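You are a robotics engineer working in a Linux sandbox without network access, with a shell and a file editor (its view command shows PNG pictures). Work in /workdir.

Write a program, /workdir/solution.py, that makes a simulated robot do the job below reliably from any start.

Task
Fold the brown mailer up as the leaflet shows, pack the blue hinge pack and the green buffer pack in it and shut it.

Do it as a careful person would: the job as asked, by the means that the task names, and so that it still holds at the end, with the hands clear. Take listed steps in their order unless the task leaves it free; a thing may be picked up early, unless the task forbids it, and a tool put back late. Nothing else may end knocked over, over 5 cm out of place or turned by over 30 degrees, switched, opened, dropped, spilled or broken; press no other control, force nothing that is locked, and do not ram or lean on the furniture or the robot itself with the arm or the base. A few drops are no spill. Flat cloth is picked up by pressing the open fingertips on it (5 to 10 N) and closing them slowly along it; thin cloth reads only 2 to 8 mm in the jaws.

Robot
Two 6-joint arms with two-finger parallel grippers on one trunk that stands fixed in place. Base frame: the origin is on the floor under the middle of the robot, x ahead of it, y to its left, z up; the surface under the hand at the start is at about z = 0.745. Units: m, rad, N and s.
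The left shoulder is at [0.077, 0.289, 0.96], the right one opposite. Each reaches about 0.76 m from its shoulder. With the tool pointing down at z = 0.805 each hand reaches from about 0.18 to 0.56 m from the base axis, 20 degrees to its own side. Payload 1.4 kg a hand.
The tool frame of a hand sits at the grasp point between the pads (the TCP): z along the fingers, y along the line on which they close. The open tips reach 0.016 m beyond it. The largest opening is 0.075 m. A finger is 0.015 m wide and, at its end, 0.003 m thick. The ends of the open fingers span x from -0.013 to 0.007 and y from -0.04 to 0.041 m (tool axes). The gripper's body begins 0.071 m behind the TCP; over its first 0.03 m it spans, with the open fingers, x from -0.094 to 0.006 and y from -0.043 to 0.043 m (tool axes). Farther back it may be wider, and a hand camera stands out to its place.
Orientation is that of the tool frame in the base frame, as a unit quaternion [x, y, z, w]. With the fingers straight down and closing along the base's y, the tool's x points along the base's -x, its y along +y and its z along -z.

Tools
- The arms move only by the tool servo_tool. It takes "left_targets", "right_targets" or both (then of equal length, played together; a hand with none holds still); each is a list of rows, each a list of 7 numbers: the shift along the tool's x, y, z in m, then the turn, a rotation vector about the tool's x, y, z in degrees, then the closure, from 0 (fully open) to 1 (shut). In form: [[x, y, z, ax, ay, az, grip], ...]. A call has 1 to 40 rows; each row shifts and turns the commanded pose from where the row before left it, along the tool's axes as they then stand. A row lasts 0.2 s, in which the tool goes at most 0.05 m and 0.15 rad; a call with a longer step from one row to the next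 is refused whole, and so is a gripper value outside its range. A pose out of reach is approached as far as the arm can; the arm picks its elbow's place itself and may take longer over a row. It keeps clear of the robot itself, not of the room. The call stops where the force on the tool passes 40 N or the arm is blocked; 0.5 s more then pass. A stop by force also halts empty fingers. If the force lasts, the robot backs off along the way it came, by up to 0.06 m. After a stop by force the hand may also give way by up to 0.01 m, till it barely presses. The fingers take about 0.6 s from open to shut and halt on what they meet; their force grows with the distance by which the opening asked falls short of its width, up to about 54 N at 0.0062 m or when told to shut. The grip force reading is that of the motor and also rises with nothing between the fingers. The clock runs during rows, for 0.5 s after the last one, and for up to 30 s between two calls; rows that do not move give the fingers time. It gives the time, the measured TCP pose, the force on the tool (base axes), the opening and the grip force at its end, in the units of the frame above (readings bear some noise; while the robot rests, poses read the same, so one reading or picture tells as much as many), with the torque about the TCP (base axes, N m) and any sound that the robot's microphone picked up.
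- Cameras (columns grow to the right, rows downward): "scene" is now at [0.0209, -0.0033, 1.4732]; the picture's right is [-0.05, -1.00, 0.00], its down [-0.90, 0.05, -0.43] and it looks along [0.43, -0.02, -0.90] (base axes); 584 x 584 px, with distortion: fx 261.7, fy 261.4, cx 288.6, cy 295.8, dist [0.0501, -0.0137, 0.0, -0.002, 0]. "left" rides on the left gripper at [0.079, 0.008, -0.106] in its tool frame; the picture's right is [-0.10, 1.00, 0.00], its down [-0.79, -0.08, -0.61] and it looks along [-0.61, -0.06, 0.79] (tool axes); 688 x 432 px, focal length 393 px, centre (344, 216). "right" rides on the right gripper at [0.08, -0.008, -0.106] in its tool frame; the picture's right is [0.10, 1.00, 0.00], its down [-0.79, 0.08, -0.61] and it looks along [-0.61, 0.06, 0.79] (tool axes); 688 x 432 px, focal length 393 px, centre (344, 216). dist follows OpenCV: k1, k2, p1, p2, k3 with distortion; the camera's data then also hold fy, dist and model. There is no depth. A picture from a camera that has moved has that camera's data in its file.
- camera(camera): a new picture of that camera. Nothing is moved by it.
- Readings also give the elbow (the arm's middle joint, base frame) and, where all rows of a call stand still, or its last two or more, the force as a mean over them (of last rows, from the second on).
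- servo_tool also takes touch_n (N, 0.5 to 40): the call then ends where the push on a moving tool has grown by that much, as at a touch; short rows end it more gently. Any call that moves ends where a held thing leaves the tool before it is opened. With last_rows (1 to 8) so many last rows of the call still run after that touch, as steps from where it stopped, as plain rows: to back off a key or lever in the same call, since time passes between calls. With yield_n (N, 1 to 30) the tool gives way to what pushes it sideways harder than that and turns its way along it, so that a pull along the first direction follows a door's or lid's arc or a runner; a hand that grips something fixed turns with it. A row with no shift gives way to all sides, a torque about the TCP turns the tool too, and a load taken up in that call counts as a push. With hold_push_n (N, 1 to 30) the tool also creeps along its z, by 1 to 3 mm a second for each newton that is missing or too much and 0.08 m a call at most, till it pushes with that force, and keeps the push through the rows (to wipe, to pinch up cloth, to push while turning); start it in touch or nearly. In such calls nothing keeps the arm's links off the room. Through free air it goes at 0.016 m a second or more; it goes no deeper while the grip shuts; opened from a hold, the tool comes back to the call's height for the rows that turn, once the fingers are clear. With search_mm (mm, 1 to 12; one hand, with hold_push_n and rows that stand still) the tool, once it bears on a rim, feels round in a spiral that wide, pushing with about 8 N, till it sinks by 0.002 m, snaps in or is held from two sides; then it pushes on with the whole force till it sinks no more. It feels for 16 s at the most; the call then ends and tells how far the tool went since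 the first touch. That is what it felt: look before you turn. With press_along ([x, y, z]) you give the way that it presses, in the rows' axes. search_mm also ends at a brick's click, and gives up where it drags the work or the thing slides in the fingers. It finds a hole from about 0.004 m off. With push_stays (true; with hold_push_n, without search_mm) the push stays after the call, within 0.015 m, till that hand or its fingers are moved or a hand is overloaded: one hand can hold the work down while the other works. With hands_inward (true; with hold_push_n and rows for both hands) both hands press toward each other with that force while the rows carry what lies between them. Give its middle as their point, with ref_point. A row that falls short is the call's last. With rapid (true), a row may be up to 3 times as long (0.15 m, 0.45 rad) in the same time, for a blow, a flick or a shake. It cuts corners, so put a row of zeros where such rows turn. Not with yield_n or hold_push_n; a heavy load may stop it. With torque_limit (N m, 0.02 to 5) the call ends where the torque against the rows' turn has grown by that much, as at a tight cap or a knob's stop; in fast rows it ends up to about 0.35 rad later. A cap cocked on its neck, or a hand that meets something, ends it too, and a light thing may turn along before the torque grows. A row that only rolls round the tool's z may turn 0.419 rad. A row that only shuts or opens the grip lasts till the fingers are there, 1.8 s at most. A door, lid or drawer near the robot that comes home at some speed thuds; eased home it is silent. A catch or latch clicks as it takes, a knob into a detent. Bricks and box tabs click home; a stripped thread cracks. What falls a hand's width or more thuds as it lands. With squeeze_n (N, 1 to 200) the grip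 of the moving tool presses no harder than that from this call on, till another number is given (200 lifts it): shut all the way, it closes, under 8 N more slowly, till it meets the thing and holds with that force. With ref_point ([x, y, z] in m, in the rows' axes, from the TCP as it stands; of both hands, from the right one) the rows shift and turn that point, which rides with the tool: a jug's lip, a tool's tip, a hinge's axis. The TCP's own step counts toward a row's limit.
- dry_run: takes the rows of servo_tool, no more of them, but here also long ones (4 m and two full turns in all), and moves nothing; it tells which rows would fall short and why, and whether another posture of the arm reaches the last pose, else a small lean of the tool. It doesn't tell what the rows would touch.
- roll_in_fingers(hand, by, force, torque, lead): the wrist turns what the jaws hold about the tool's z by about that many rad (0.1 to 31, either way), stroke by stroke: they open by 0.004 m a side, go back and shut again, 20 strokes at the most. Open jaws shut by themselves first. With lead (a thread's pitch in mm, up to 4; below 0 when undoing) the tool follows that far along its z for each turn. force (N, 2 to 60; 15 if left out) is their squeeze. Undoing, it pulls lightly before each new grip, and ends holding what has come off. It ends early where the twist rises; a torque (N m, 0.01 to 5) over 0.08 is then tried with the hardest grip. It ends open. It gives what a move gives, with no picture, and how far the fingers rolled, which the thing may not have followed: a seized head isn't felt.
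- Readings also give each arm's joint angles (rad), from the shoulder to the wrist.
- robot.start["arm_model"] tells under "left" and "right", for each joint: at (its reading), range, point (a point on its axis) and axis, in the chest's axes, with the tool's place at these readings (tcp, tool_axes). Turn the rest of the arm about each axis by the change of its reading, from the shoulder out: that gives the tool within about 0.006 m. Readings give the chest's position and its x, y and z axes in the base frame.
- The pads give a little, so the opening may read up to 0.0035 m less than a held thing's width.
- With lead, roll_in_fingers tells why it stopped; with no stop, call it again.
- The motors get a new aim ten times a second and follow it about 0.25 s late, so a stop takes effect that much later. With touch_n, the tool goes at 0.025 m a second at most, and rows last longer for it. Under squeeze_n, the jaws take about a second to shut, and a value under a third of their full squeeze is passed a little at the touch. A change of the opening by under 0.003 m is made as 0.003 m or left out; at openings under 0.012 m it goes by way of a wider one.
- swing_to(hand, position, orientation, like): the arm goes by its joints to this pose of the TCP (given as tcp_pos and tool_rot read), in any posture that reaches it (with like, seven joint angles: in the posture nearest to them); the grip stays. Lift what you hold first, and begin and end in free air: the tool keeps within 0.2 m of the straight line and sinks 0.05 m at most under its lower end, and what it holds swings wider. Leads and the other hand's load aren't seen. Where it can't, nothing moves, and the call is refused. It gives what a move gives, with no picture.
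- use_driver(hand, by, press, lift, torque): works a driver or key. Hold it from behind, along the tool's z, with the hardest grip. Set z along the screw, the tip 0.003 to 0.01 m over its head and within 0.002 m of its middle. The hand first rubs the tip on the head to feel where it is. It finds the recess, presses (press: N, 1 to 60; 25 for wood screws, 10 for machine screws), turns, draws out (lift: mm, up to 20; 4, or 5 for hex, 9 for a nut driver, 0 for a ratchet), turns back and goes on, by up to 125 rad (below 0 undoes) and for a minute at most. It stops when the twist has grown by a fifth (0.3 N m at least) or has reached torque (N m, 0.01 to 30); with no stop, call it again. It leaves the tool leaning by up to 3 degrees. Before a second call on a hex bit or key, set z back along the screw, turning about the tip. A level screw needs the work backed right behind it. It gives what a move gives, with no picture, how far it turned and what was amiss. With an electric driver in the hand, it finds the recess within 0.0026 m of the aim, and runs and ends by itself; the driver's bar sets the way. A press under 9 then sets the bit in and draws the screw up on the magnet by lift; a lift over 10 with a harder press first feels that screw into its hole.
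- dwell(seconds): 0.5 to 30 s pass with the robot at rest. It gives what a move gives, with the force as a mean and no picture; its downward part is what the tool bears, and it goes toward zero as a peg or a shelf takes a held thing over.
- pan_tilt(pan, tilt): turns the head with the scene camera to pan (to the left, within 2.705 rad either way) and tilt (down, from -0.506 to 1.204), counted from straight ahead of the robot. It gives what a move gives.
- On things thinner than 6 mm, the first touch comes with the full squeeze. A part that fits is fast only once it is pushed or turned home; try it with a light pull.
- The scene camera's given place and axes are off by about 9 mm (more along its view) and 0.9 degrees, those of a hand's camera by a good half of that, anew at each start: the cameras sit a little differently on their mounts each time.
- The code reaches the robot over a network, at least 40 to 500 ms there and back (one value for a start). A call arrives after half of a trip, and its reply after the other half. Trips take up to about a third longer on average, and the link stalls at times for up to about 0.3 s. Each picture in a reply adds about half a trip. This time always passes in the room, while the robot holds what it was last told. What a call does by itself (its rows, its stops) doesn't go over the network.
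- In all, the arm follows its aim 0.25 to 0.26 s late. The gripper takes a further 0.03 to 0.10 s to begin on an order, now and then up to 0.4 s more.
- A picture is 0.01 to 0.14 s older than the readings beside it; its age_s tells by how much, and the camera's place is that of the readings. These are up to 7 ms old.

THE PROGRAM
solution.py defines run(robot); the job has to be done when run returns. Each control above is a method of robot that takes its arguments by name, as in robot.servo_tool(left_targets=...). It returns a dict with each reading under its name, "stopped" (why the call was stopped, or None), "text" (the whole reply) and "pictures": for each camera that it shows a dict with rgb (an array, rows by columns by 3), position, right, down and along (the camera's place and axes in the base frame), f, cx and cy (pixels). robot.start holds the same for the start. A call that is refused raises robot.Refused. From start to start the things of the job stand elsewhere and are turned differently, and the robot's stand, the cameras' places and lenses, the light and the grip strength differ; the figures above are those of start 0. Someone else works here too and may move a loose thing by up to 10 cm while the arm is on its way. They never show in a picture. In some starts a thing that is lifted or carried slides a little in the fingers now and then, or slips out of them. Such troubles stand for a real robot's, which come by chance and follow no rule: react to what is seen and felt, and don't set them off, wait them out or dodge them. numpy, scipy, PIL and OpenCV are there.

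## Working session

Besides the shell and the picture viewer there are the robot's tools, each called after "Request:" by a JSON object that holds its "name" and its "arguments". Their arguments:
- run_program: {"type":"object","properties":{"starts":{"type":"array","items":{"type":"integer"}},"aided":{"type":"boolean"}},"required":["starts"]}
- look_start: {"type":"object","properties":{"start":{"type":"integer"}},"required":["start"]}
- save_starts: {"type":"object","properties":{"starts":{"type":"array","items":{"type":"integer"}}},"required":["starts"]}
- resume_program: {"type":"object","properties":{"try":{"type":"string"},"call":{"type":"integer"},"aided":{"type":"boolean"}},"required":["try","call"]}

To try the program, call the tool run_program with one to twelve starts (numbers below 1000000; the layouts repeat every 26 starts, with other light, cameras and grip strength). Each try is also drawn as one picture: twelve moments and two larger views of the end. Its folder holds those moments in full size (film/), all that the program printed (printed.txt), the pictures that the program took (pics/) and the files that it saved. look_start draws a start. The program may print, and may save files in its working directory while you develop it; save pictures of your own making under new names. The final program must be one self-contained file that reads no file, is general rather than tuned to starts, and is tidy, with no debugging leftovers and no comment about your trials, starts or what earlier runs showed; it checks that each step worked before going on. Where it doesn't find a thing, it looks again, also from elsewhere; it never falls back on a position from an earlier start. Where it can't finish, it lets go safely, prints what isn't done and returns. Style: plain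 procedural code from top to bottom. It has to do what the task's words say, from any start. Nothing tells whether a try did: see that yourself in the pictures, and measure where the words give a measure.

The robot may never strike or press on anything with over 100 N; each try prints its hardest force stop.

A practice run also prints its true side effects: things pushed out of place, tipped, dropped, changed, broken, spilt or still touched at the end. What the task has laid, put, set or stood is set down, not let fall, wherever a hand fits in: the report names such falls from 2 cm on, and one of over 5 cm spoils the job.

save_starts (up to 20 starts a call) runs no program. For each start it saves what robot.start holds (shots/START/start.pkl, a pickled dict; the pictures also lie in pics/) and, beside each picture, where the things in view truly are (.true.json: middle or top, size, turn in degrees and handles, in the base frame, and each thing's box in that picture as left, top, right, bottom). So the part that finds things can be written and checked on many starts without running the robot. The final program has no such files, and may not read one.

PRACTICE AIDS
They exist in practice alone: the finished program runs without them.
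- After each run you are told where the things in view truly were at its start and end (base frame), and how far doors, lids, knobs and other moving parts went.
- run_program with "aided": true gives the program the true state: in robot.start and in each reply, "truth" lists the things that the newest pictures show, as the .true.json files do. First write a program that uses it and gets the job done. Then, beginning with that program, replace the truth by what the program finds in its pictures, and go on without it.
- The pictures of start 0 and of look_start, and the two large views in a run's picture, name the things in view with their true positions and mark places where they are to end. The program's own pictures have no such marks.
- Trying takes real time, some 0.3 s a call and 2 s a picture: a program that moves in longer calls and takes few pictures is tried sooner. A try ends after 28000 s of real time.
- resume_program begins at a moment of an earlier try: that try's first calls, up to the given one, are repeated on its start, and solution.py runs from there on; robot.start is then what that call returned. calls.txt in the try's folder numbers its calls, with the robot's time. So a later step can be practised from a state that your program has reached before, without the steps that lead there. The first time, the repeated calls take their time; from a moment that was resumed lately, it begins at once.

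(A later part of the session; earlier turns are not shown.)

```bash
cd /workdir; ls; wc -l src/*.py; cat src/a_base.py
```

```text
dev
pics
runs
shots
solution.py
src
start0
  382 src/a_base.py
  359 src/b_see.py
   58 src/c_packs_see.py
  383 src/d_walls.py
  143 src/e_packs.py
  212 src/f_lid.py
 1537 total
"""Folds the brown mailer, packs the hinge pack and the buffer pack in it and shuts it.

Lengths are in mm, forces in N and angles in degrees; only joint angles are in rad. A hand's
position is the middle between its fingertips, in the mailer's frame: x from the middle of its floor
towards the lid, y to the left, z up from the table. All poses are written for the left hand and are
mirrored for the right one.
"""
import re
from contextlib import suppress
from types import SimpleNamespace

import cv2
import numpy as np
from scipy.optimize import least_squares
from scipy.spatial.transform import Rotation

HANDS = ('left', 'right')
SIDE = {'left': 1, 'right': -1}
OTHER = {'left': 'right', 'right': 'left'}
TABLE = 745.0       # height of the table
TIP = 16.0          # how far the fingertips reach beyond the TCP
OPEN = 75.0         # widest opening of the jaws
TRUNK = 180.0       # no part of a hand may come nearer to the robot than this x
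DOWN = np.diag([-1.0, 1.0, -1.0])

# The six joints that move, and how they follow their commands.
JOINTS = [0, 1, 3, 4, 5, 6]
MID_POSTURE = np.array([0.7, 0.9, 1.5, 0.8, 1.5, 0.3])
LAG = np.radians([0.36, 0.75, 0.48, 0.35, 0.37, 0.33])
SAG = np.radians([0, 0.1, 0.03, 0, 0, 0])
PLAY = np.radians([0.15, 0, 0, 0, 0, 0])
STIFFNESS = np.array([80, 80, 80, 10, 10, 10]) * 1000.0     # N mm / rad

# Width, length and height of each pack, and the colour channel that stands out in it.
PACKS = {'blue hinge pack': ((55, 95, 21), 2), 'green buffer pack': ((50, 75, 19), 1)}

# What is known at present: the robot, its last reply, the arms, the mailer and the scene camera.
S = SimpleNamespace()


# ---------------------------------------------------------------------------------------- geometry

def vec(*values):
    return np.array(values, float)


def sin(angle):
    return np.sin(np.radians(angle))


def cos(angle):
    return np.cos(np.radians(angle))


def rotation(vector):
    """The matrix of a rotation vector."""
    return cv2.Rodrigues(np.radians(np.asarray(vector, float)))[0]


def rotation_vector(matrix):
    return np.degrees(Rotation.from_matrix(matrix).as_rotvec())


def rot_x(angle):
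    return rotation([angle, 0, 0])


def rot_y(angle):
    return rotation([0, angle, 0])


def rot_z(angle):
    return rotation([0, 0, angle])


def pointing(azimuth, lean, turn=0):
    """Tool axes: fingers down, turned about the vertical, then leant to point towards an azimuth."""
    return rot_z(azimuth) @ rot_y(-lean) @ rot_z(turn - azimuth) @ DOWN


def require(condition, trouble):
    if not condition:
        raise RuntimeError(trouble)


# --------------------------------------------------------------------------------------- the blank

def blank_panels():
    """For each panel of the flat blank: its parent, a point and the axis of its crease, its outline."""
    def both_sides(half):
        return half + [(x, -y) for x, y in half[::-1]]

    tuck = [(263, 93), (303, 93), (315, 89), (322, 81), (324, 72)]
    ear = [(70, 105), (70, 161), (74, 165), (117, 165), (130, 142), (132, 105)]
    wing = [(136, 97), (146, 122), (160, 136), (175, 146), (187, 152), (200, 155), (238, 155),
            (256, 99), (256, 97)]
    panels = {
        'floor': (None, (0, 0), (0, 0), both_sides([(-66.5, 108), (66.5, 108)])),
        'front': ('floor', (-66.5, 0), (0, 1), both_sides([(-134, 105), (-66.5, 105)])),
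        'back': ('floor', (66.5, 0), (0, -1), both_sides([(66.5, 105), (135, 105)])),
        'lid': ('back', (135, 0), (0, -1), both_sides([(135, 97), (263, 97)])),
        'tuck': ('lid', (263, 0), (0, -1), both_sides(tuck)),
    }
    for side, sign in SIDE.items():
        for name, parent, outline in (
                ('front ear', 'front', [(-x, y) for x, y in ear]),
                ('back ear', 'back', ear),
                ('outer', 'floor', [(-68, 108), (-68, 176), (68, 176), (68, 108)]),
                ('top', f'{side} outer', [(-64, 176), (-64, 183), (64, 183), (64, 176)]),
                ('inner', f'{side} top', [(-64, 183), (-61.5, 248), (61.5, 248), (64, 183)]),
                ('wing', 'lid', wing)):
            panels[f'{side} {name}'] = (parent, (0, sign * outline[0][1]), (sign, 0),
                                        [(x, sign * y) for x, y in outline])
    return panels


def sample_outlines(panels):
    """The panels' sides as half planes, and points along them with their panel and outward normal."""
    sides, samples = [], []
    for index, (_, _, _, outline) in enumerate(panels.values()):
        corners = np.array(outline, float)
        runs = np.roll(corners, -1, axis=0) - corners
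        lengths = np.linalg.norm(runs, axis=1)
        normals = runs[:, ::-1] * [1, -1] / lengths[:, None]
        normals *= np.sign(np.sum(normals * (corners - corners.mean(0)), axis=1))[:, None]
        sides.append((normals, np.sum(normals * corners, axis=1)))
        for corner, run, count, normal in zip(corners, runs, (lengths / 5).astype(int), normals):
            samples += [(index, *(corner + run * (k + 0.5) / count), 0, *normal, 0) for k in range(count)]
    samples = np.array(samples)
    return sides, samples[:, 0].astype(int), samples[:, 1:4], samples[:, 4:7]


PANELS = blank_panels()
PANEL_SIDES, EDGE_PANEL, EDGE_POINT, EDGE_NORMAL = sample_outlines(PANELS)


def flat_blank(x, y, z, yaw):
    """A mailer's state: its place on the table and the angle of each crease."""
    return dict(dict.fromkeys(PANELS, 0.0), x=x, y=y, z=z, yaw=yaw)


def frame_of(box):
    return rot_z(box['yaw']), vec(box['x'], box['y'], box['z'])


def panel_frames(box):
    """The rotations and shifts that take the flat panels to their places in the base frame."""
    axes, origin = frame_of(box)
    frames = {None: (axes, origin + [0, 0, 1.5])}
    for name, (parent, point, axis, _) in PANELS.items():
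        axes, origin = frames[parent]
        fold, point = rotation(vec(*axis, 0) * box[name]), vec(*point, 0)
        frames[name] = (axes @ fold, axes @ (point - fold @ point) + origin)
    return np.array([frames[n][0] for n in PANELS]), np.array([frames[n][1] for n in PANELS])


def note_shift(hand, x, y=0, yaw=0):
    """Takes note that a hand has moved the mailer by this much."""
    shift = rot_z(S.box['yaw']) @ vec(x, SIDE[hand] * y, 0)
    S.box['x'] += shift[0]
    S.box['y'] += shift[1]
    S.box['yaw'] += SIDE[hand] * yaw


# ---------------------------------------------------------------------------------------- the arms

def set_up(robot):
    S.robot, S.reply, S.heard = robot, robot.start, ''
    S.box = flat_blank(380, 20, TABLE, 0)
    S.scene, S.tones = None, {}
    S.arm = {}
    for hand in HANDS:
        model = {key: np.array(value) for key, value in robot.start['arm_model'][hand].items()
                 if key in ('axis', 'point', 'at', 'range', 'tcp', 'tool_axes')}
        axes = model['axis'][JOINTS]
        S.arm[hand] = SimpleNamespace(
            axes=axes / np.linalg.norm(axes, axis=1)[:, None], points=model['point'][JOINTS] * 1000,
            home=model['at'][JOINTS], limits=model['range'][JOINTS] + [0.03, -0.03],
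            tcp=model['tcp'] * 1000, tool=Rotation.from_matrix(model['tool_axes'].T).as_matrix(),
            chest=np.array(robot.start['chest position']) * 1000, errors=np.zeros(18), mount=None,
            gap=min(OPEN, opening(hand)))
        take_measured_pose(hand)


def forward(hand, joints):
    """Position, axes and Jacobian of a hand in the base frame."""
    arm = S.arm[hand]
    axes, origin, points, directions = np.eye(3), arm.chest, [], []
    for axis, point, change in zip(arm.axes, arm.points, joints - arm.home):
        points.append(axes @ point + origin)
        directions.append(axes @ axis)
        turn = rotation(axis * np.degrees(change))
        axes, origin = axes @ turn, axes @ (point - turn @ point) + origin
    tool = axes @ arm.tool
    position = axes @ arm.tcp + origin + TIP * tool[:, 2]
    return position, tool, np.hstack([np.cross(directions, position - np.array(points)), directions]).T


def joint_errors(errors, joints):
    """What the joints truly have beyond their readings: an offset and a slope for each."""
    return np.radians(errors[:6] + errors[6:12] * (joints - MID_POSTURE))


def pose_at(hand, joints):
    """A hand's true pose at these readings, in its (mirrored) mailer's frame."""
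    position, tool, _ = forward(hand, joints + joint_errors(S.arm[hand].errors, joints))
    axes, origin = frame_of(S.box)
    mirror = np.diag([1, SIDE[hand], 1])
    return mirror @ axes.T @ (position - origin), mirror @ axes.T @ tool @ mirror


def joints_for(hand, position, tool, joints):
    """The readings, near the given ones, at which a hand comes nearest to a pose."""
    arm = S.arm[hand]
    axes, origin = frame_of(S.box)
    mirror = np.diag([1, SIDE[hand], 1])
    position, tool = origin + axes @ mirror @ position, axes @ mirror @ tool @ mirror
    low, high = arm.limits.T
    joints = np.clip(joints, low, high)
    for _ in range(40):
        at, at_axes, jacobian = forward(hand, joints + joint_errors(arm.errors, joints))
        miss = np.r_[position - at, 40 * np.radians(rotation_vector(tool @ at_axes.T))]
        jacobian[3:] *= 40
        for _ in range(3):
            step = np.linalg.solve(jacobian.T @ jacobian + 20 * np.eye(6), jacobian.T @ miss)
            jacobian[:, ((joints <= low) & (step < 0)) | ((joints >= high) & (step > 0))] = 0
        size = np.abs(step).max()
        joints = np.clip(joints + step * 0.2 / max(size, 0.2), low, high)
        if size < 1e-4:
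            break
    return joints


def read_joints(hand):
    return np.array(S.reply[f'{hand}_joint angles'])[JOINTS]


def settled_joints(hand):
    """The readings less the play that the last movement has taken up."""
    return read_joints(hand) - PLAY * S.arm[hand].way


def opening(hand):
    return S.reply[f'{hand}_opening'] * 1000


def where(hand):
    return pose_at(hand, settled_joints(hand))[0]


def anchor(hand):
    """Tells the robot the commanded pose outright; rows are relative, so their errors would add up."""
    position, tool = S.arm[hand].command
    with suppress(S.robot.Refused):
        S.reply = S.robot.swing_to(hand=hand, position=((position - TIP * tool[:, 2]) / 1000).tolist(),
                                   orientation=Rotation.from_matrix(tool).as_quat().tolist(),
                                   like=list(S.reply[f'{hand}_joint angles']))


def take_measured_pose(hand):
    """Makes the measured pose the commanded one, as the robot does after a stop."""
    arm = S.arm[hand]
    arm.joints = arm.pressed = read_joints(hand)
    arm.way, arm.push = np.zeros(6), np.zeros(3)
    arm.command = forward(hand, arm.joints)[:2]
    anchor(hand)


def at(position=None, tool=None, gap=None, push=(0, 0, 0)):
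    """A waypoint: pose, opening and the force to press with. What is None stays as it was."""
    position = None if position is None else np.array(position, float)
    return SimpleNamespace(position=position, tool=tool, gap=gap, push=np.array(push, float))


def moved(point, x=0, y=0, z=0):
    return at(point.position + [x, y, z], point.tool, point.gap, point.push)


def pressing(point, force):
    """The same waypoint, bearing down with a force."""
    return at(point.position, point.tool, point.gap, (0, 0, -force))


def aim(hand):
    """The waypoint that a hand was last sent to."""
    arm = S.arm[hand]
    return at(*pose_at(hand, arm.joints), arm.gap, arm.push)


def rows_to(hand, joints, gap, push, stretch):
    """Rows that bring a hand to rest at these joints, allowing for its friction and softness."""
    arm = S.arm[hand]
    force = frame_of(S.box)[0] @ (push * [1, SIDE[hand], 1])
    pressed = joints + forward(hand, joints)[2][:3].T @ force / STIFFNESS
    arm.way = np.clip(arm.way + (pressed - arm.pressed) / np.radians(0.15), -1, 1)
    (start, start_axes), (end, end_axes, _) = arm.command, forward(hand, pressed + LAG * arm.way - SAG)
    shift = (end - TIP * end_axes[:, 2]) - (start - TIP * start_axes[:, 2])
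    turn = rotation_vector(start_axes.T @ end_axes)
    count = 1 + int(max(np.linalg.norm(shift) / 49, np.linalg.norm(turn) / 8.4) / stretch)
    arm.joints, arm.pressed, arm.gap, arm.push, arm.command = joints, pressed, gap, push, (end, end_axes)
    return [np.r_[(start_axes @ rotation(turn * k / count)).T @ shift / count / 1000, turn / count,
                  np.clip(1 - gap / OPEN, 0, 1)].tolist() for k in range(count)]


def plan(hand, way, step, turn, stretch=1):
    """The rows for straight moves through waypoints, and the waypoint that each row leads to."""
    arm, rows, legs = S.arm[hand], [], []
    for leg, end in enumerate(way):
        start = aim(hand)
        shift, twist = end.position - start.position, rotation_vector(start.tool.T @ end.tool)
        count = 1 + int(0.999 * max(np.linalg.norm(shift) / step, np.linalg.norm(twist) / turn,
                                    np.linalg.norm(end.push - start.push) / 4))
        for share in np.arange(1, count + 1) / count:
            joints = joints_for(hand, start.position + shift * share, start.tool @ rotation(twist * share),
                                arm.joints)
            # A nearly straight arm swings far for a small step, and would swerve if it were hurried.
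            swing = np.degrees(np.abs(joints - arm.joints)[:3].max())
            for left in range(1 + int(swing / max(2, step / 4)), 0, -1):
                rows += rows_to(hand, arm.joints + (joints - arm.joints) / left,
                                start.gap + (end.gap - start.gap) * share,
                                start.push + (end.push - start.push) * share, stretch)
        legs += [leg] * (len(rows) - len(legs))
    return rows, legs


def play(hand, rows, **options):
    """Sends rows to the robot; returns the index of the row that was stopped, or None."""
    for first in range(0, len(rows), 40):
        S.reply = S.robot.servo_tool(**{f'{hand}_targets': rows[first:first + 40]}, **options)
        S.heard += ' '.join(re.findall(r'heard: (.*)', S.reply['text']))
        if S.reply['stopped']:
            row = re.search(r'row (\d+)', S.reply['stopped'])
            return min(first + (int(row[1]) if row else 1), len(rows)) - 1
    if 'out of reach' in S.reply['text']:
        take_measured_pose(hand)
    return None


def go(hand, *way, step=22, turn=5, **options):
    """Leads a hand through waypoints, by at most `step` mm and `turn` degrees a row.

    A stop relaxes both arms, so the other hand then takes up its hold again before this one goes on.
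    """
    last, filled = aim(hand), []
    for point in way:
        last = at(**{key: getattr(last, key) if value is None else value for key, value in vars(point).items()})
        filled.append(last)
    for _ in range(3):
        rows, legs = plan(hand, filled, step, turn, 3 if options.get('rapid') else 1)
        stopped = play(hand, rows, **options)
        if stopped is None:
            return
        filled, other = filled[legs[stopped]:], OTHER[hand]
        hold = aim(other)
        for each in HANDS:
            take_measured_pose(each)
        if play(other, plan(other, [hold], 4, 2)[0]) is not None:
            for each in HANDS:
                take_measured_pose(each)
    raise RuntimeError(f'the {hand} hand is blocked')


def wait(seconds):
    S.reply = S.robot.dwell(seconds=seconds)


def park(hand):
    """Takes a hand out to its own side, clear of the mailer and of the scene camera's view of it."""
    axes, origin = frame_of(S.box)
    mirror = np.diag([1, SIDE[hand], 1])
    place = mirror @ axes.T @ (vec(290, SIDE[hand] * 400, 930) - origin)
    if np.linalg.norm(place - aim(hand).position) > 3:
        go(hand, at(place, mirror @ axes.T @ DOWN @ mirror, OPEN))
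        anchor(hand)


def pinch(hand):
    """Shuts the jaws; tells whether there is card between them."""
    go(hand, at(gap=0))
    return opening(hand) > 1
```

```bash
cd /workdir; cat src/e_packs.py
```

```text
# ---------------------------------------------------------------------------------------- the packs

def to_mailer(hand, x, y, bearing):
    """A place on the table and a bearing, from the base frame to a hand's mailer frame."""
    axes, origin = frame_of(S.box)
    return axes.T @ (vec(x, y, S.box['z']) - origin) * [1, SIDE[hand], 1], (bearing - S.box['yaw']) * SIDE[hand]


def can_take(hand, point):
    """Whether a hand reaches a pose, with its bulk clear of the tray and of the upright lid."""
    position, tool = pose_at(hand, joints_for(hand, point.position, point.tool, S.arm[hand].home))
    x, y, z = (BULK @ tool.T + position).T
    return (np.linalg.norm(position - point.position) < 2 and np.linalg.norm(rotation_vector(tool @ point.tool.T)) < 2
            and not np.any((y < 128) & (x > -85) & (z < 90) | (y < 175) & (x > 45)))


def hovering(grasp):
    return at(grasp.position + grasp.tool @ [30, 0, -78], grasp.tool, OPEN)


def plan_grasp(hand, place, pitch):
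    """A pitched grasp across a pack's width that keeps the hand's camera off the robot, or None."""
    x, y, bearing = place
    bearing = (bearing + 90) % 180 - 90
    for heading in (bearing, bearing - np.copysign(180, bearing)):
        middle, azimuth = to_mailer(hand, x, y, heading)
        grasp = at(middle + [0, 0, 7], pointing(azimuth, pitch, azimuth), OPEN)
        camera = x - (96 * cos(pitch) + 162 * sin(pitch)) * cos(heading) - 20 * abs(sin(heading))
        poses = (grasp, moved(grasp, z=70), grasp if pitch else hovering(grasp))
        if camera > TRUNK and abs(heading) < 120 and all(can_take(hand, pose) for pose in poses):
            return grasp
    return None


def drag_pack(hand, start, end, tool):
    """Slides a pack with the shut fingertips on its top; one that leans or stands on edge is laid flat."""
    go(hand, at((start[0], start[1] + 40 * (start[1] > 100), 130), tool, 0), at((*start, 75)))
    for z in range(60, 0, -12):
        go(hand, at((*start, z)), step=5)
        if where(hand)[2] > z + 6:
            break
    go(hand, pressing(at((*start, where(hand)[2])), 5), pressing(at((*end, 20)), 5), step=6)
    go(hand, pressing(at((*(2 * vec(*end) - where(hand)[:2]), 20)), 5), step=4)
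    lift_off(hand, -15, 0, 110)


def search_pack(name):
    """A hand and a place where it can take a pack. One that lies badly is first drawn into the open."""
    for _ in range(3):
        view = survey()
        place, spot = find_pack(view, name), spot_of(view, name)
        for hand in HANDS:
            for x, y in ((330, 330), (470, 330), (400, 450), (300, 200)):
                if place is None and spot is None:
                    go(hand, at(to_mailer(hand, x, SIDE[hand] * y, 0)[0] + [0, 0, 220], pointing(0, 0), OPEN))
                    view = look(hand)
                    place, spot = find_pack(view, name), spot_of(view, name)
            park(hand)
        require(place or spot is not None, f'the {name} is not to be seen')
        x, y = to_mailer('left', *place)[0][:2] if place else spot
        hand = 'left' if y > 0 else 'right'
        if place and abs(y) > 190 and plan_grasp(hand, place, 0):
            return hand, place
        drag_pack(hand, (x, abs(y)), (np.clip(x, -90, -10), 300 if abs(y - 300) > 40 else 370), pointing(-90, 45))
    raise RuntimeError(f'the {name} cannot be taken as it lies')


def look_closely(hand, name, place):
    """A pack's place as the hand's camera sees it from just above; the pack may have been moved."""
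    for _ in range(3):
        upright = plan_grasp(hand, place, 0)
        require(upright, f'the {name} lies out of reach')
        go(hand, moved(hovering(upright), z=50), hovering(upright))
        before, place = place, find_pack(look(hand), name)
        require(place, f'the {name} is not where it was')
        if np.hypot(place[0] - before[0], place[1] - before[1]) < 15:
            break
    return place


def offset_in_jaws(hand, name):
    """Where the middle of the held pack lies from the fingertips."""
    require(abs(opening(hand) - PACKS[name][0][0]) < 6, f'the {name} is not in the jaws')
    place = find_pack(look(hand), name, max(0, where(hand)[2] - 7))
    offset = to_mailer(hand, *place)[0][:2] - where(hand)[:2] if place else np.inf
    require(np.linalg.norm(offset) < 14, f'the {name} sits badly in the jaws')
    return offset


def take_pack(hand, name, grasp):
    require(grasp, f'the {name} lies out of reach')
    go(hand, moved(grasp, z=70), moved(grasp, z=30))
    go(hand, grasp, step=10)
    go(hand, at(gap=0), squeeze_n=20)
    offset_in_jaws(hand, name)


def put_in(name, y):
    """Lays a pack lengthwise in the tray, this far to the left of its middle.

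    The hand is pitched to clear the upright lid. A pack that cannot be taken so is first slid to a better place.
    """
    hand, place = search_pack(name)
    place = look_closely(hand, name, place)
    if plan_grasp(hand, place, 28) is None:
        take_pack(hand, name, plan_grasp(hand, place, 0))
        place = (S.box['x'] - 20, S.box['y'] + SIDE[hand] * np.clip(aim(hand).position[1], 280, 380), S.box['yaw'])
        go(hand, at(to_mailer(hand, *place)[0] + [0, 0, 7], pointing(0, 0)), step=12)
        go(hand, at(gap=OPEN), squeeze_n=200)
        go(hand, moved(aim(hand), z=80))
        place = look_closely(hand, name, place)
    take_pack(hand, name, plan_grasp(hand, place, 28))
    go(hand, moved(aim(hand), z=25), at((-8, max(240, aim(hand).position[1]), 35), pointing(0, 28)), at((-8, 230, 35)))
    spot = vec(4, SIDE[hand] * y) - offset_in_jaws(hand, name)
    go(hand, at((-8, 180, 102)), at((-8, spot[1], 102)))
    require(opening(hand) > 40, f'the {name} has slipped out of the jaws')
    go(hand, at((*spot, 70)), at((*spot, 35)))
    go(hand, at((*(2 * spot - where(hand)[:2]), 9)), step=5)
    go(hand, at(gap=opening(hand) + 10), squeeze_n=200)
    go(hand, moved(aim(hand), x=-19, z=120), moved(aim(hand), x=-30, y=200, z=130))


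def in_tray(spot):
    return spot is not None and (np.abs(spot) < (75, 100)).all()


def pack(name):
    """Gets a pack into its own half of the tray, clear of the walls where the lid's flaps go in."""
    view = survey()
    spot, other = (spot_of(view, each) for each in sorted(PACKS, key=lambda each: each != name))
    y = -np.copysign(38, other[1]) if in_tray(other) else np.copysign(36, 1 if spot is None else spot[1])
    if not in_tray(spot):
        put_in(name, y)
        spot = spot_of(survey(), name)
    for _ in range(2):
        if in_tray(spot) and (spot[0] < -2 or abs(spot[1] - y) > 16):
            hand = 'left' if y > 0 else 'right'
            grip_side_wall(OTHER[hand], 14)
            drag_pack(hand, spot * [1, SIDE[hand]], (10, abs(y)), pointing(0, 28))
            free_side_wall(OTHER[hand])
            spot = spot_of(survey(), name)
    require(in_tray(spot), f'the {name} is not in the tray')
```

```bash
cd /workdir; cat src/f_lid.py; cat src/c_packs_see.py; cat dev/x4.py; cat dev/x5.py; cat dev/hooks.py; cat dev/mk.py
```

```text
# ------------------------------------------------------------------------------------------ the lid

def on_lid(lid, point):
    """A point on the lid at this angle, given from the middle of its hinge with the lid upright."""
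    return vec(66.5, 0, 70) + rot_y(-lid) @ point


def on_tuck(lid, tuck, y, along, outside=0):
    return on_lid(lid, vec(0, y, 128) + rot_y(-tuck) @ vec(outside, 0, along))


def by_tuck(lid, tuck, y=66, gap=None):
    """The jaws round the tuck flap, from the side."""
    return at(on_tuck(lid, tuck, y, 32), rot_y(-lid - tuck) @ pointing(-90, 75, -90), gap)


def by_wing(wing, along=32, gap=None):
    return at(on_lid(0, vec(-along * sin(wing), 97 + along * cos(wing), 72)), pointing(wing - 90, 62, wing - 90), gap)


def behind_wing(wing, gap=40):
    """One fingertip against the outer face of a wing, the other one behind the lid."""
    point = vec(-34 * sin(wing) + 2 * cos(wing) + gap / 2, 97 + 34 * cos(wing) + 2 * sin(wing), 58)
    return at(on_lid(0, point), pointing(-90, 74, -90), gap)


def squeezing_wing(wing):
    """The jaws closing a wing towards the lid."""
    gap = 36 * sin(wing) + 5
    return at(on_lid(0, vec(1.5 - gap / 2, 97 + 36 * cos(wing), 58)), pointing(-90, 74, -90), gap)


def behind_lid(lid, force=0):
    return at(on_lid(lid, vec(5, 30, 100)), pointing(-104, 56, -104), 0, rot_y(-lid) @ [-force, 0, 0])


def front_tip_on_tuck(lid, tuck, pitch):
    tool = pointing(0, pitch, -90)
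    return at(on_tuck(lid, tuck, 22, 36, 1.5) + 29 * tool[:, 1], tool, 58)


def astride(lid, tuck, force):
    """One fingertip on the tuck flap and one on the lid, so that the jaws set the angle between them."""
    front, back = on_tuck(lid, tuck, 22, 36, 1.5), on_lid(lid, vec(1.5, 22, 96))
    span = back - front
    return at((front + back) / 2, pointing(0, np.degrees(np.arctan2(span[2], span[0])), -90), np.linalg.norm(span),
              (force, 0, -force / 3))


def back_tip_on_lid(lid, pitch, gap, force):
    tool = pointing(0, pitch, -90)
    return pressing(at(on_lid(lid, vec(1.5, 22, 96)) - tool[:, 1] * gap / 2, tool, gap), force)


def steady(hand, x=-30):
    """Holds the tray down by the top of a side wall, whose outer edge nests between the fingertips."""
    for y in (106, 102, 110):
        top = across(y, 71, 30, 5, pitch=20, x=x)
        go(hand, moved(top, y=45, z=70), moved(top, z=15))
        go(hand, moved(top, z=3), pressing(top, 7), step=4)
        if where(hand)[2] > 57:
            go(hand, pressing(top, 25))
        if where(hand)[2] > 50:
            return
        go(hand, at(where(hand)), at(where(hand) + [0, 20, 90]))
    raise RuntimeError(f'the {hand} hand slips off the side wall')


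def fold_tuck(hand):
    survey()
    grip_side_wall(OTHER[hand], 18, -36)
    tuck = S.box['tuck']
    go(hand, by_tuck(0, tuck, 170, 45), by_tuck(0, tuck))
    require(pinch(hand), 'the tuck flap is not in the jaws')
    go(hand, *(by_tuck(-angle / 7, angle) for angle in range(20, 141, 20) if angle > tuck), step=12)
    wait(10)
    go(hand, by_tuck(-10, 115), by_tuck(-3, 95), by_tuck(3, 78), step=12)
    go(hand, at(gap=37))
    go(hand, by_tuck(0, 78, 170))
    park(hand)
    free_side_wall(OTHER[hand])
    survey({'tuck': 75}, {'tuck': 45}, {'tuck': 10})
    require(S.box['tuck'] > 55, 'the tuck flap has not stayed bent')


def fold_wing(hand):
    """Bends a wing of the lid in, then squeezes it right over so that it stays square."""
    name = f'{hand} wing'
    survey()
    steady(OTHER[hand])
    if S.box[name] < 30:
        go(hand, by_wing(0, 110, 45), by_wing(0))
        require(pinch(hand), f'the {name} is not in the jaws')
        go(hand, *(by_wing(angle) for angle in (20, 40, 60, 82)), step=12)
        wait(8)
        go(hand, by_wing(62), by_wing(45), step=12)
        go(hand, at(gap=30))
        go(hand, by_wing(40, 105))
    start = behind_wing(20)
    go(hand, moved(start, -20, 70, 10), moved(start, y=40), moved(start, y=5))
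    go(hand, *(behind_wing(angle) for angle in (40, 60, 80, 100, 120)), step=10)
    go(hand, *(squeezing_wing(angle) for angle in (130, 140, 162)), step=8)
    wait(10)
    go(hand, squeezing_wing(135), behind_wing(110, 44), behind_wing(80, 46), step=10)
    go(hand, moved(behind_wing(80, 46), y=80, z=20))
    park(hand)
    lift_off(OTHER[hand], 0, 50, 60)
    survey({name: 88}, {name: 45}, {name: 10})
    require(S.box[name] > 80, f'the {name} has not stayed in')


def measure_lid(hand):
    """Looks at the lid from the side; from above, a half-open lid has the outline of a shut one."""
    survey(*({'lid': angle} for angle in (1, 20, 35, 89)))
    go(hand, at((0, 240, 160), pointing(-90, 15, -90), OPEN))
    S.box = likeliest(look(hand), [dict(S.box, lid=angle) for angle in range(91, -10, -2)])
    park(hand)
    return S.box['lid']


def tip_lid(hand):
    """Pushes the lid over till its wings are in the tray, so that it stays half shut."""
    survey(*({'lid': angle} for angle in (1, 20, 35)))
    steady(OTHER[hand], 15)
    start = behind_lid(-8)
    go(hand, moved(start, 10, 130, 20), moved(start, y=60), start)
    go(hand, *(behind_lid(angle, 3) for angle in (10, 25, 40, 55, 66)), step=10)
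    wait(10)
    go(hand, behind_lid(55), behind_lid(35), moved(behind_lid(35), y=90, z=50))
    park(hand)
    lift_off(OTHER[hand], 0, 50, 60)
    require(measure_lid(OTHER[hand]) > 25, 'the lid has not stayed tipped')


def shut_lid(hand):
    """Bends the tuck flap under, leads it down behind the front wall and presses the lid home."""
    survey()
    steady(OTHER[hand], -5)
    start = front_tip_on_tuck(20, 75, 18)
    go(hand, at(start.position + [-20, 60, 40], pointing(0, 30, -90), start.gap), moved(start, z=20))
    go(hand, *(front_tip_on_tuck(lid, 78, pitch) for lid, pitch in ((30, 15), (40, 12), (48, 10))), step=8)
    go(hand, astride(50, 90, 1), astride(50, 105, 2.5), astride(52, 122, 3.5), step=6, turn=4)
    go(hand, astride(62, 120, 3.5), astride(69, 116, 3), step=6, turn=3)
    go(hand, back_tip_on_lid(72, 35, 48, 4), back_tip_on_lid(76, 18, 55, 4), back_tip_on_lid(80, 0, 58, 4), step=6, turn=4)
    go(hand, back_tip_on_lid(90, 0, 58, 4), back_tip_on_lid(91, 0, 58, 10), step=5)
    wait(25)
    go(hand, back_tip_on_lid(90, 0, 58, 0), back_tip_on_lid(80, 0, 58, 0), step=4)
    lift_off(hand, 0, 0, 90)
    lift_off(OTHER[hand], 0, 50, 60)
    require(measure_lid(OTHER[hand]) > 78, 'the lid has not stayed shut')


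# ------------------------------------------------------------------------------------------ the job

STEPS = [
    ('finding the mailer', calibrate),
    ('raising the front and back walls', raise_end_walls),
    ('creasing the front wall', crease_front_wall),
    ('folding in the left ears', fold_ears, 'left'),
    ('folding in the right ears', fold_ears, 'right'),
    ('locking the first side wall', fold_side_wall, 'first'),
    ('locking the second side wall', fold_side_wall, 'second'),
    ('centring the tray', centre_mailer),
    ('packing the blue hinge pack', pack, 'blue hinge pack'),
    ('packing the green buffer pack', pack, 'green buffer pack'),
    ('folding the tuck flap', fold_tuck, 'left'),
    ('folding in the left wing', fold_wing, 'left'),
    ('folding in the right wing', fold_wing, 'right'),
    ('tipping the lid', tip_lid, 'right'),
    ('shutting the lid', shut_lid, 'right'),
]


def let_go():
    """Sets down a pack, eases both hands, opens them a little, backs them out and parks them."""
    for hand in HANDS:
        if S.arm[hand].gap == 0 and opening(hand) > 40:
            held = aim(hand)
            if play(hand, plan(hand, [moved(held, z=8 - held.position[2])], 5, 5)[0], touch_n=8) is not None:
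                take_measured_pose(hand)
        go(hand, at(where(hand)), step=8)
        go(hand, at(gap=min(OPEN, opening(hand) + 20)), squeeze_n=200)
    for hand in HANDS:
        held = aim(hand)
        if held.position[2] < 170 or abs(held.position[1]) < 200:
            go(hand, at(held.position - 60 * held.tool[:, 2] + [0, 0, 10]), step=12)
            go(hand, moved(aim(hand), y=20, z=max(0, 130 - aim(hand).position[2])))
        park(hand)


def attempt(step, *arguments):
    """Runs a step, up to five times; returns what kept it from being done, or None."""
    for _ in range(5):
        try:
            return step(*arguments)
        except (RuntimeError, S.robot.Refused) as trouble:
            reason = str(trouble)
        try:
            let_go()
        except (RuntimeError, S.robot.Refused):
            break
    return reason


def run(robot):
    set_up(robot)
    for index, (_, *step) in enumerate(STEPS):
        trouble = attempt(*step)
        if trouble:
            print(f'Not done, because {trouble}:', ', '.join(name for name, *_ in STEPS[index:]))
            return

# ------------------------------------------------------------------------------- finding the packs

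def pack_colour(view, name):
    """The pixels that have a pack's colour, judged against the grey of the table beside the mailer."""
    x, y = np.meshgrid(np.arange(260, 560, 10), np.r_[-520:-130:10, 140:530:10])
    table = pick(view.colour, project(view, np.stack([x, y, np.full_like(x, TABLE)], axis=-1)))
    table = table[table.mean(2) > 0.45]
    colour = view.colour / (np.median(table, axis=0) if len(table) else 1)
    channel = PACKS[name][1]
    own, others = colour[..., channel], np.delete(colour, channel, axis=2)
    return (own - others.mean(2) > 0.11 + 0.05 * own) & (own - others.max(2) > 0.07)


def on_level(view, pixels, height):
    """Where the rays of pixels meet a level this high above the table."""
    rays = rays_of(view, pixels)
    return view.position + rays * (S.box['z'] + height - view.position[2]) / np.minimum(rays[:, 2:], -1e-3)


def spot_of(view, name):
    """The middle of a pack's colour in the mailer's frame, however the pack lies, or None."""
    pixels = np.argwhere(pack_colour(view, name))[:, ::-1]
    if len(pixels) == 0:
        return None
    axes, origin = frame_of(S.box)
    points = ((on_level(view, pixels, 20) - origin) @ axes)[:, :2]
    points = points[(np.abs(points) < (200, 520)).all(1)]
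    if len(points):
        points = points[np.linalg.norm(points - np.median(points, axis=0), axis=1) < 80]
    return np.percentile(points, (5, 95), axis=0).mean(0) if len(points) > 80 else None


def find_pack(view, name, level=0):
    """The x, y and bearing of a pack that is flat and in full view, so high above the table, or None."""
    width, length, height = PACKS[name][0]
    corners = np.array([(x * length / 2, y * width / 2, z * height) for x in (-1, 1) for y in (-1, 1) for z in (0, 1)])
    directions = np.array([cos(np.arange(0, 360, 15)), sin(np.arange(0, 360, 15))])
    coloured = pack_colour(view, name)
    count, labels = cv2.connectedComponents(np.uint8(grown(coloured, 4)))
    fits = []
    for label in range(1, count):
        pixels = np.argwhere(coloured & (labels == label))[:, ::-1]
        if len(pixels) < 60:
            continue
        middle, extents = on_level(view, pixels, level + height).mean(0), (pixels @ directions).max(0)
        if not (200 < middle[0] < 650 and abs(middle[1]) < 650):
            continue
        scale = np.linalg.norm(middle - view.position) / view.lens[0, 0]

        def misfit(place):
            outline = project(view, corners @ rot_z(place[2]).T + [place[0], place[1], S.box['z'] + level])
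            return ((outline @ directions).max(0) - extents) * scale - place[3]

        for bearing in (0, 45, 90, 135):
            fit = least_squares(misfit, [*middle[:2], bearing, 0], loss='soft_l1', diff_step=1e-3, max_nfev=30)
            fits.append(((fit.fun.std() + abs(fit.x[3]) / 3) / (2.6 + 0.6 * scale), *fit.x[:3]))
    return min(fits)[1:] if fits and min(fits)[0] < 1 else None
# deliberate drops, to try the recovery
DROPS=[(20,165,60),(0,60,102),(5,125,102),(-8,10,102)]
_go2=go; _put=put_in
def go(hand,*way,**kw):
    f=sys._getframe(1)
    if f.f_code.co_name=='put_in' and len(way)==2 and way[0].position is not None and way[0].position[1]==180 and DROPS:
        d=DROPS.pop(0); log('DROP',d); _go2(hand,at((-8,180,d[2])),at(d)); _go2(hand,at(gap=75),squeeze_n=200); _go2(hand,at((-8,d[1],110)))
        raise RuntimeError('dropped')
    _go2(hand,*way,**kw)
def pack(name):
    hand='left'
    for k,(tag,tool,gap,force) in enumerate((('lean45',pointing(-90,45),0,14),('pitch28',pointing(0,28),0,5),('pitch28',pointing(0,28),0,12),('open',pointing(0,28),25,6),('open',pointing(0,28),25,12),('upright',pointing(0,0),0,8))):
        survey(); t=_inbox(D.things[name]); s=t[0][:2]; e=s+[0,-50 if s[1]>320 else 50]
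        _go(hand,at((*s,100),tool,gap),at((*s,40))); _go(hand,at((*s,22)),pressing(at((*s,21)),force),step=4); f0=S.reply['left_ft_force']; p0=where(hand)
        _go(hand,pressing(at((*e,21)),force),step=4); f1=S.reply['left_ft_force']; p1=where(hand)
        lift_off(hand,-15,0,110); survey(); u=_inbox(D.things[name])
        log('DRAG',tag,gap,force,'asked',e-s,'hand',p1-p0,'pack',u[0]-t[0],'turn %.0f'%(u[1]-t[1]),f0,f1)
    raise KeyboardInterrupt
_ALL[8]=(_ALL[8][0],pack,*_ALL[8][2:])

# ==== development hooks
import pickle, sys, traceback
np.set_printoptions(precision=1,suppress=True,linewidth=200)
D=SimpleNamespace(calls=0,log=open('log.txt','w'),ck=[],ang={},true0=None,blank=None,raw=None,things={},surveys=[],last='')
def log(*a): D.log.write(' '.join(str(x) for x in a)+'\n'); D.log.flush()
def _ab(n):
    w=n.split(); return {'front':'F','back':'B','lid':'Lid','tuck':'Tuck'}.get(n) or w[0][0]+{'front':'fe','back':'be','outer':'O','top':'T','inner':'I','wing':'W'}[w[1]]
_TN={'front wall':'F','back wall':'B','lid':'Lid','tuck flap':'Tuck'}
for _s in HANDS: _TN.update({_s+' '+a:_s[0]+b for a,b in (('front ear','fe'),('back ear','be'),('outer wall','O'),('wall top','T'),('inner wall','I'),('lid wing','W'))})
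class Proxy:
    def __init__(s,r): s._r=r; s.start=r.start; s.Refused=r.Refused; s.note(r.start)
    def note(s,r):
        t=r.get('truth')
        if t is None: return
        for x in (t['things'] if isinstance(t,dict) else t):
            n=x['name'].replace('brown mailer ','')
            if n in _TN and 'now' in x: D.ang[_TN[n]]=x['now']
            if n=='brown mailer': D.raw=(np.array(x['centre'])*1e3,x['yaw']+90,x['tilt'])
            if n in PACKS: D.things[n]=(np.array(x['centre'])*1e3,x['yaw']+90,x['tilt'])
    def __getattr__(s,name):
        def f(**kw):
            D.calls+=1
            try: r=getattr(s._r,name)(**kw)
            except s.Refused as e: log('  ! REFUSED',D.calls,name,e); raise
            s.note(r)
            extra=[l for l in r['text'].split('\n') if l and not l.startswith(('time_s','left_','right_','left joints','right joints','chest','head pan','stopped','stops so far','pictures','camera'))] if name!='camera' else []
            if r.get('stopped') or extra: log('  !',D.calls,r.get('stopped') or '',extra)
            return r
        return f
def _inbox(t):
    c=rot_z(D.blank[1]-D.true0[1])@(t[0]-D.true0[0])+D.blank[0] if D.true0 else t[0]; a,o=frame_of(S.box); return a.T@(c-o),t[1]-(D.true0[1]-D.blank[1] if D.true0 else 0)-S.box['yaw'],t[2]
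def _state(full=False):
    if D.raw is None: return ''
    p,y,t=_inbox(D.raw); now={n:round(a) for n,a in D.ang.items()}; old=D.last or {}
    s='box %s %.0f%s '%(np.round(p).astype(int),y,' TILT %d'%t if t>2 else '')+' '.join('%s=%d'%(n,a) for n,a in sorted(now.items()) if (a if full else abs(a-old.get(n,0))>1))
    D.last={n:(a if full or abs(a-old.get(n,0))>1 else old.get(n,0)) for n,a in now.items()}; return s
def _caller():
    f=sys._getframe(2)
    while f.f_code.co_name in ('pinch','<genexpr>','go'): f=f.f_back
    return '%s:%d'%(f.f_code.co_name,f.f_lineno-f.f_code.co_firstlineno)
_go,_wait,_survey,_attempt,_run,_require,_fit,_find,_adjust=go,wait,survey,attempt,run,require,fit_mailer,find_pack,adjust
def go(hand,*way,**kw):
    c=_caller(); _go(hand,*way,**kw); p,R=pose_at(hand,settled_joints(hand)); a=aim(hand); e=p-a.position; w=[x for x in way if x.position is not None]
    short=np.linalg.norm(w[-1].position-a.position) if w else 0
    if c.startswith('park') and np.linalg.norm(e)<4: return
    log('%d t=%.0f %s %s'%(D.calls,S.reply['time_s'],hand[0],c),np.round(p).astype(int),'e',np.round(e).astype(int),'%.0f'%np.linalg.norm(rotation_vector(R@a.tool.T)),'F',np.round(S.reply[hand+'_ft_force']).astype(int),'op %.0f'%opening(hand),'SHORT %.0f'%short if short>2 else '','|',_state())
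def wait(seconds):
    _wait(seconds)
    if seconds>1: log('%d   wait %g |'%(D.calls,seconds),_state())
def fit_mailer(view,box,slack):
    b,q=_fit(view,box,slack); m=silhouette(view,b); e=evidence(view); D.q='q=%.2f miss=%d extra=%d'%(q,np.sum((e<0)&grown(m,-1)),np.sum((e>0)&grown(m,20)&~grown(m,1)))
    if q<=.45: log('  POOR FIT',D.q)
    return b,q
def survey(*g):
    old=dict(S.box); c=_caller()
    try: v=_survey(*g)
    finally: D.surveys.append(dict(call=D.calls,box=old,guesses=g,ang=dict(D.ang)))
    log('%d SURVEY %s at %.0f %.0f %.1f moved %.0f %.0f'%(D.calls,c,S.box['x'],S.box['y'],S.box['yaw'],S.box['x']-old['x'],S.box['y']-old['y']),D.q,' '.join('%s=%.0f'%(_ab(n),S.box[n]) for n in PANELS if S.box[n] not in (0,90)),'\n      TRUE',_state(True))
    return v
def find_pack(view,name,level=0):
    r=_find(view,name,level); t=D.things.get(name)
    log('%d PACK'%D.calls,name,view.camera,r and np.array(r),'true',t and (rot_z(D.blank[1]-D.true0[1])@(t[0]-D.true0[0])+D.blank[0],round((t[1]+D.blank[1]-D.true0[1])%180),t[2])); return r
def adjust(s,f,rough):
    r=_adjust(s,f,rough)
    if len(f)==2:
        log('ADJUST',len(s),'misfit %.2f'%r,{k:round(S.box[k],1) for k in ('x','y','z','yaw')},D.raw,*[(h,S.arm[h].errors) for h in HANDS])
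        if D.raw: D.true0=D.raw; D.blank=(frame_of(S.box)[1],S.box['yaw'])
    return r
def require(c,t):
    if not c: log('%d FAILED'%D.calls,t)
    _require(c,t)
def checkpoint(tag):
    D.ck.append(dict(tag=tag,call=D.calls,t=S.reply['time_s'],step=D.step,state=pickle.dumps(({k:v for k,v in vars(S).items() if k not in ('robot','reply')},{k:getattr(D,k) for k in ('ang','true0','blank','raw','things')}))))
    pickle.dump(dict(ck=D.ck,surveys=D.surveys),open('ck.pkl','wb'))
def attempt(step,*a):
    D.step=[i for i,s in enumerate(_ALL) if s[1:]==(step,*a)][0]; log('== STEP',D.step,step.__name__,*a,'call',D.calls,'t=%.0f'%S.reply['time_s']); checkpoint('step'); r=_attempt(step,*a)
    for n,t in D.things.items():
        if step is pack and n==a[0]: log('   PLACED',*_inbox(t))
    return r
_ALL=list(STEPS); _set_up=set_up
def set_up(robot):
    if RESUME is None: return _set_up(robot)
    ck=pickle.loads(RESUME); assert abs(ck['t']-robot.start['time_s'])<1.5,(ck['t'],robot.start['time_s'])
    s,d=pickle.loads(ck['state']); vars(S).update(s); vars(D).update(d); D.calls=ck['call']; S.robot=robot; S.reply=robot.start
    if 'left_joint angles' not in S.reply: _wait(0.5)
def run(robot):
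    STEPS[:]=_ALL[pickle.loads(RESUME)['step'] if RESUME else 0:UNTIL]
    try: _run(Proxy(robot)); log('== END t=%.0f'%S.reply['time_s'],_state(True))
    except BaseException: log(traceback.format_exc()); raise
    finally: checkpoint('end')
_ml=measure_lid
def measure_lid(h):
    r=_ml(h); log('%d LID'%D.calls,r,'true',D.ang.get('Lid')); return r
_spot,_oij=spot_of,offset_in_jaws
def spot_of(v,n):
    r=_spot(v,n); t=D.things.get(n); log('%d SPOT'%D.calls,n[:5],r,'true',t and '%s %.0f %.0f'%_inbox(t)); return r
def offset_in_jaws(h,n):
    r=_oij(h,n); t=D.things.get(n); log('%d INJAWS'%D.calls,r,'true',t and _inbox(t)[0]*[1,SIDE[h],1]-where(h),t and t[2]); return r
# mk.py [final] [RUN:step] [until=N] : builds solution.py
import sys,glob,pickle
s=''.join(open(f).read() for f in sorted(glob.glob('/workdir/src/*.py'))); A=sys.argv[1:]
if 'final' not in A:
    res=None; until=None
    for a in A:
        if a.startswith('until='): until=int(a[6:])
        elif ':' in a:
            run,step=a.split(':'); d=glob.glob('/workdir/runs/%s*'%run); assert len(d)==1,d
            ck=[c for c in pickle.load(open(d[0]+'/ck.pkl','rb'))['ck'] if c['tag']=='step' and c['step']==int(step)][0]; res=pickle.dumps(ck); print('resume',d[0].split('/')[-1],'call',ck['call'],'t',ck['t'])
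    s+=open('/workdir/dev/hooks.py').read()+'RESUME=%r\nUNTIL=%r\n'%(res,until)
    s+=''.join(open('/workdir/dev/'+a).read() for a in A if a.endswith('.py'))
compile(s,'solution.py','exec'); open('/workdir/solution.py','w').write(s); print(len(s.split('\n')),'lines')
```

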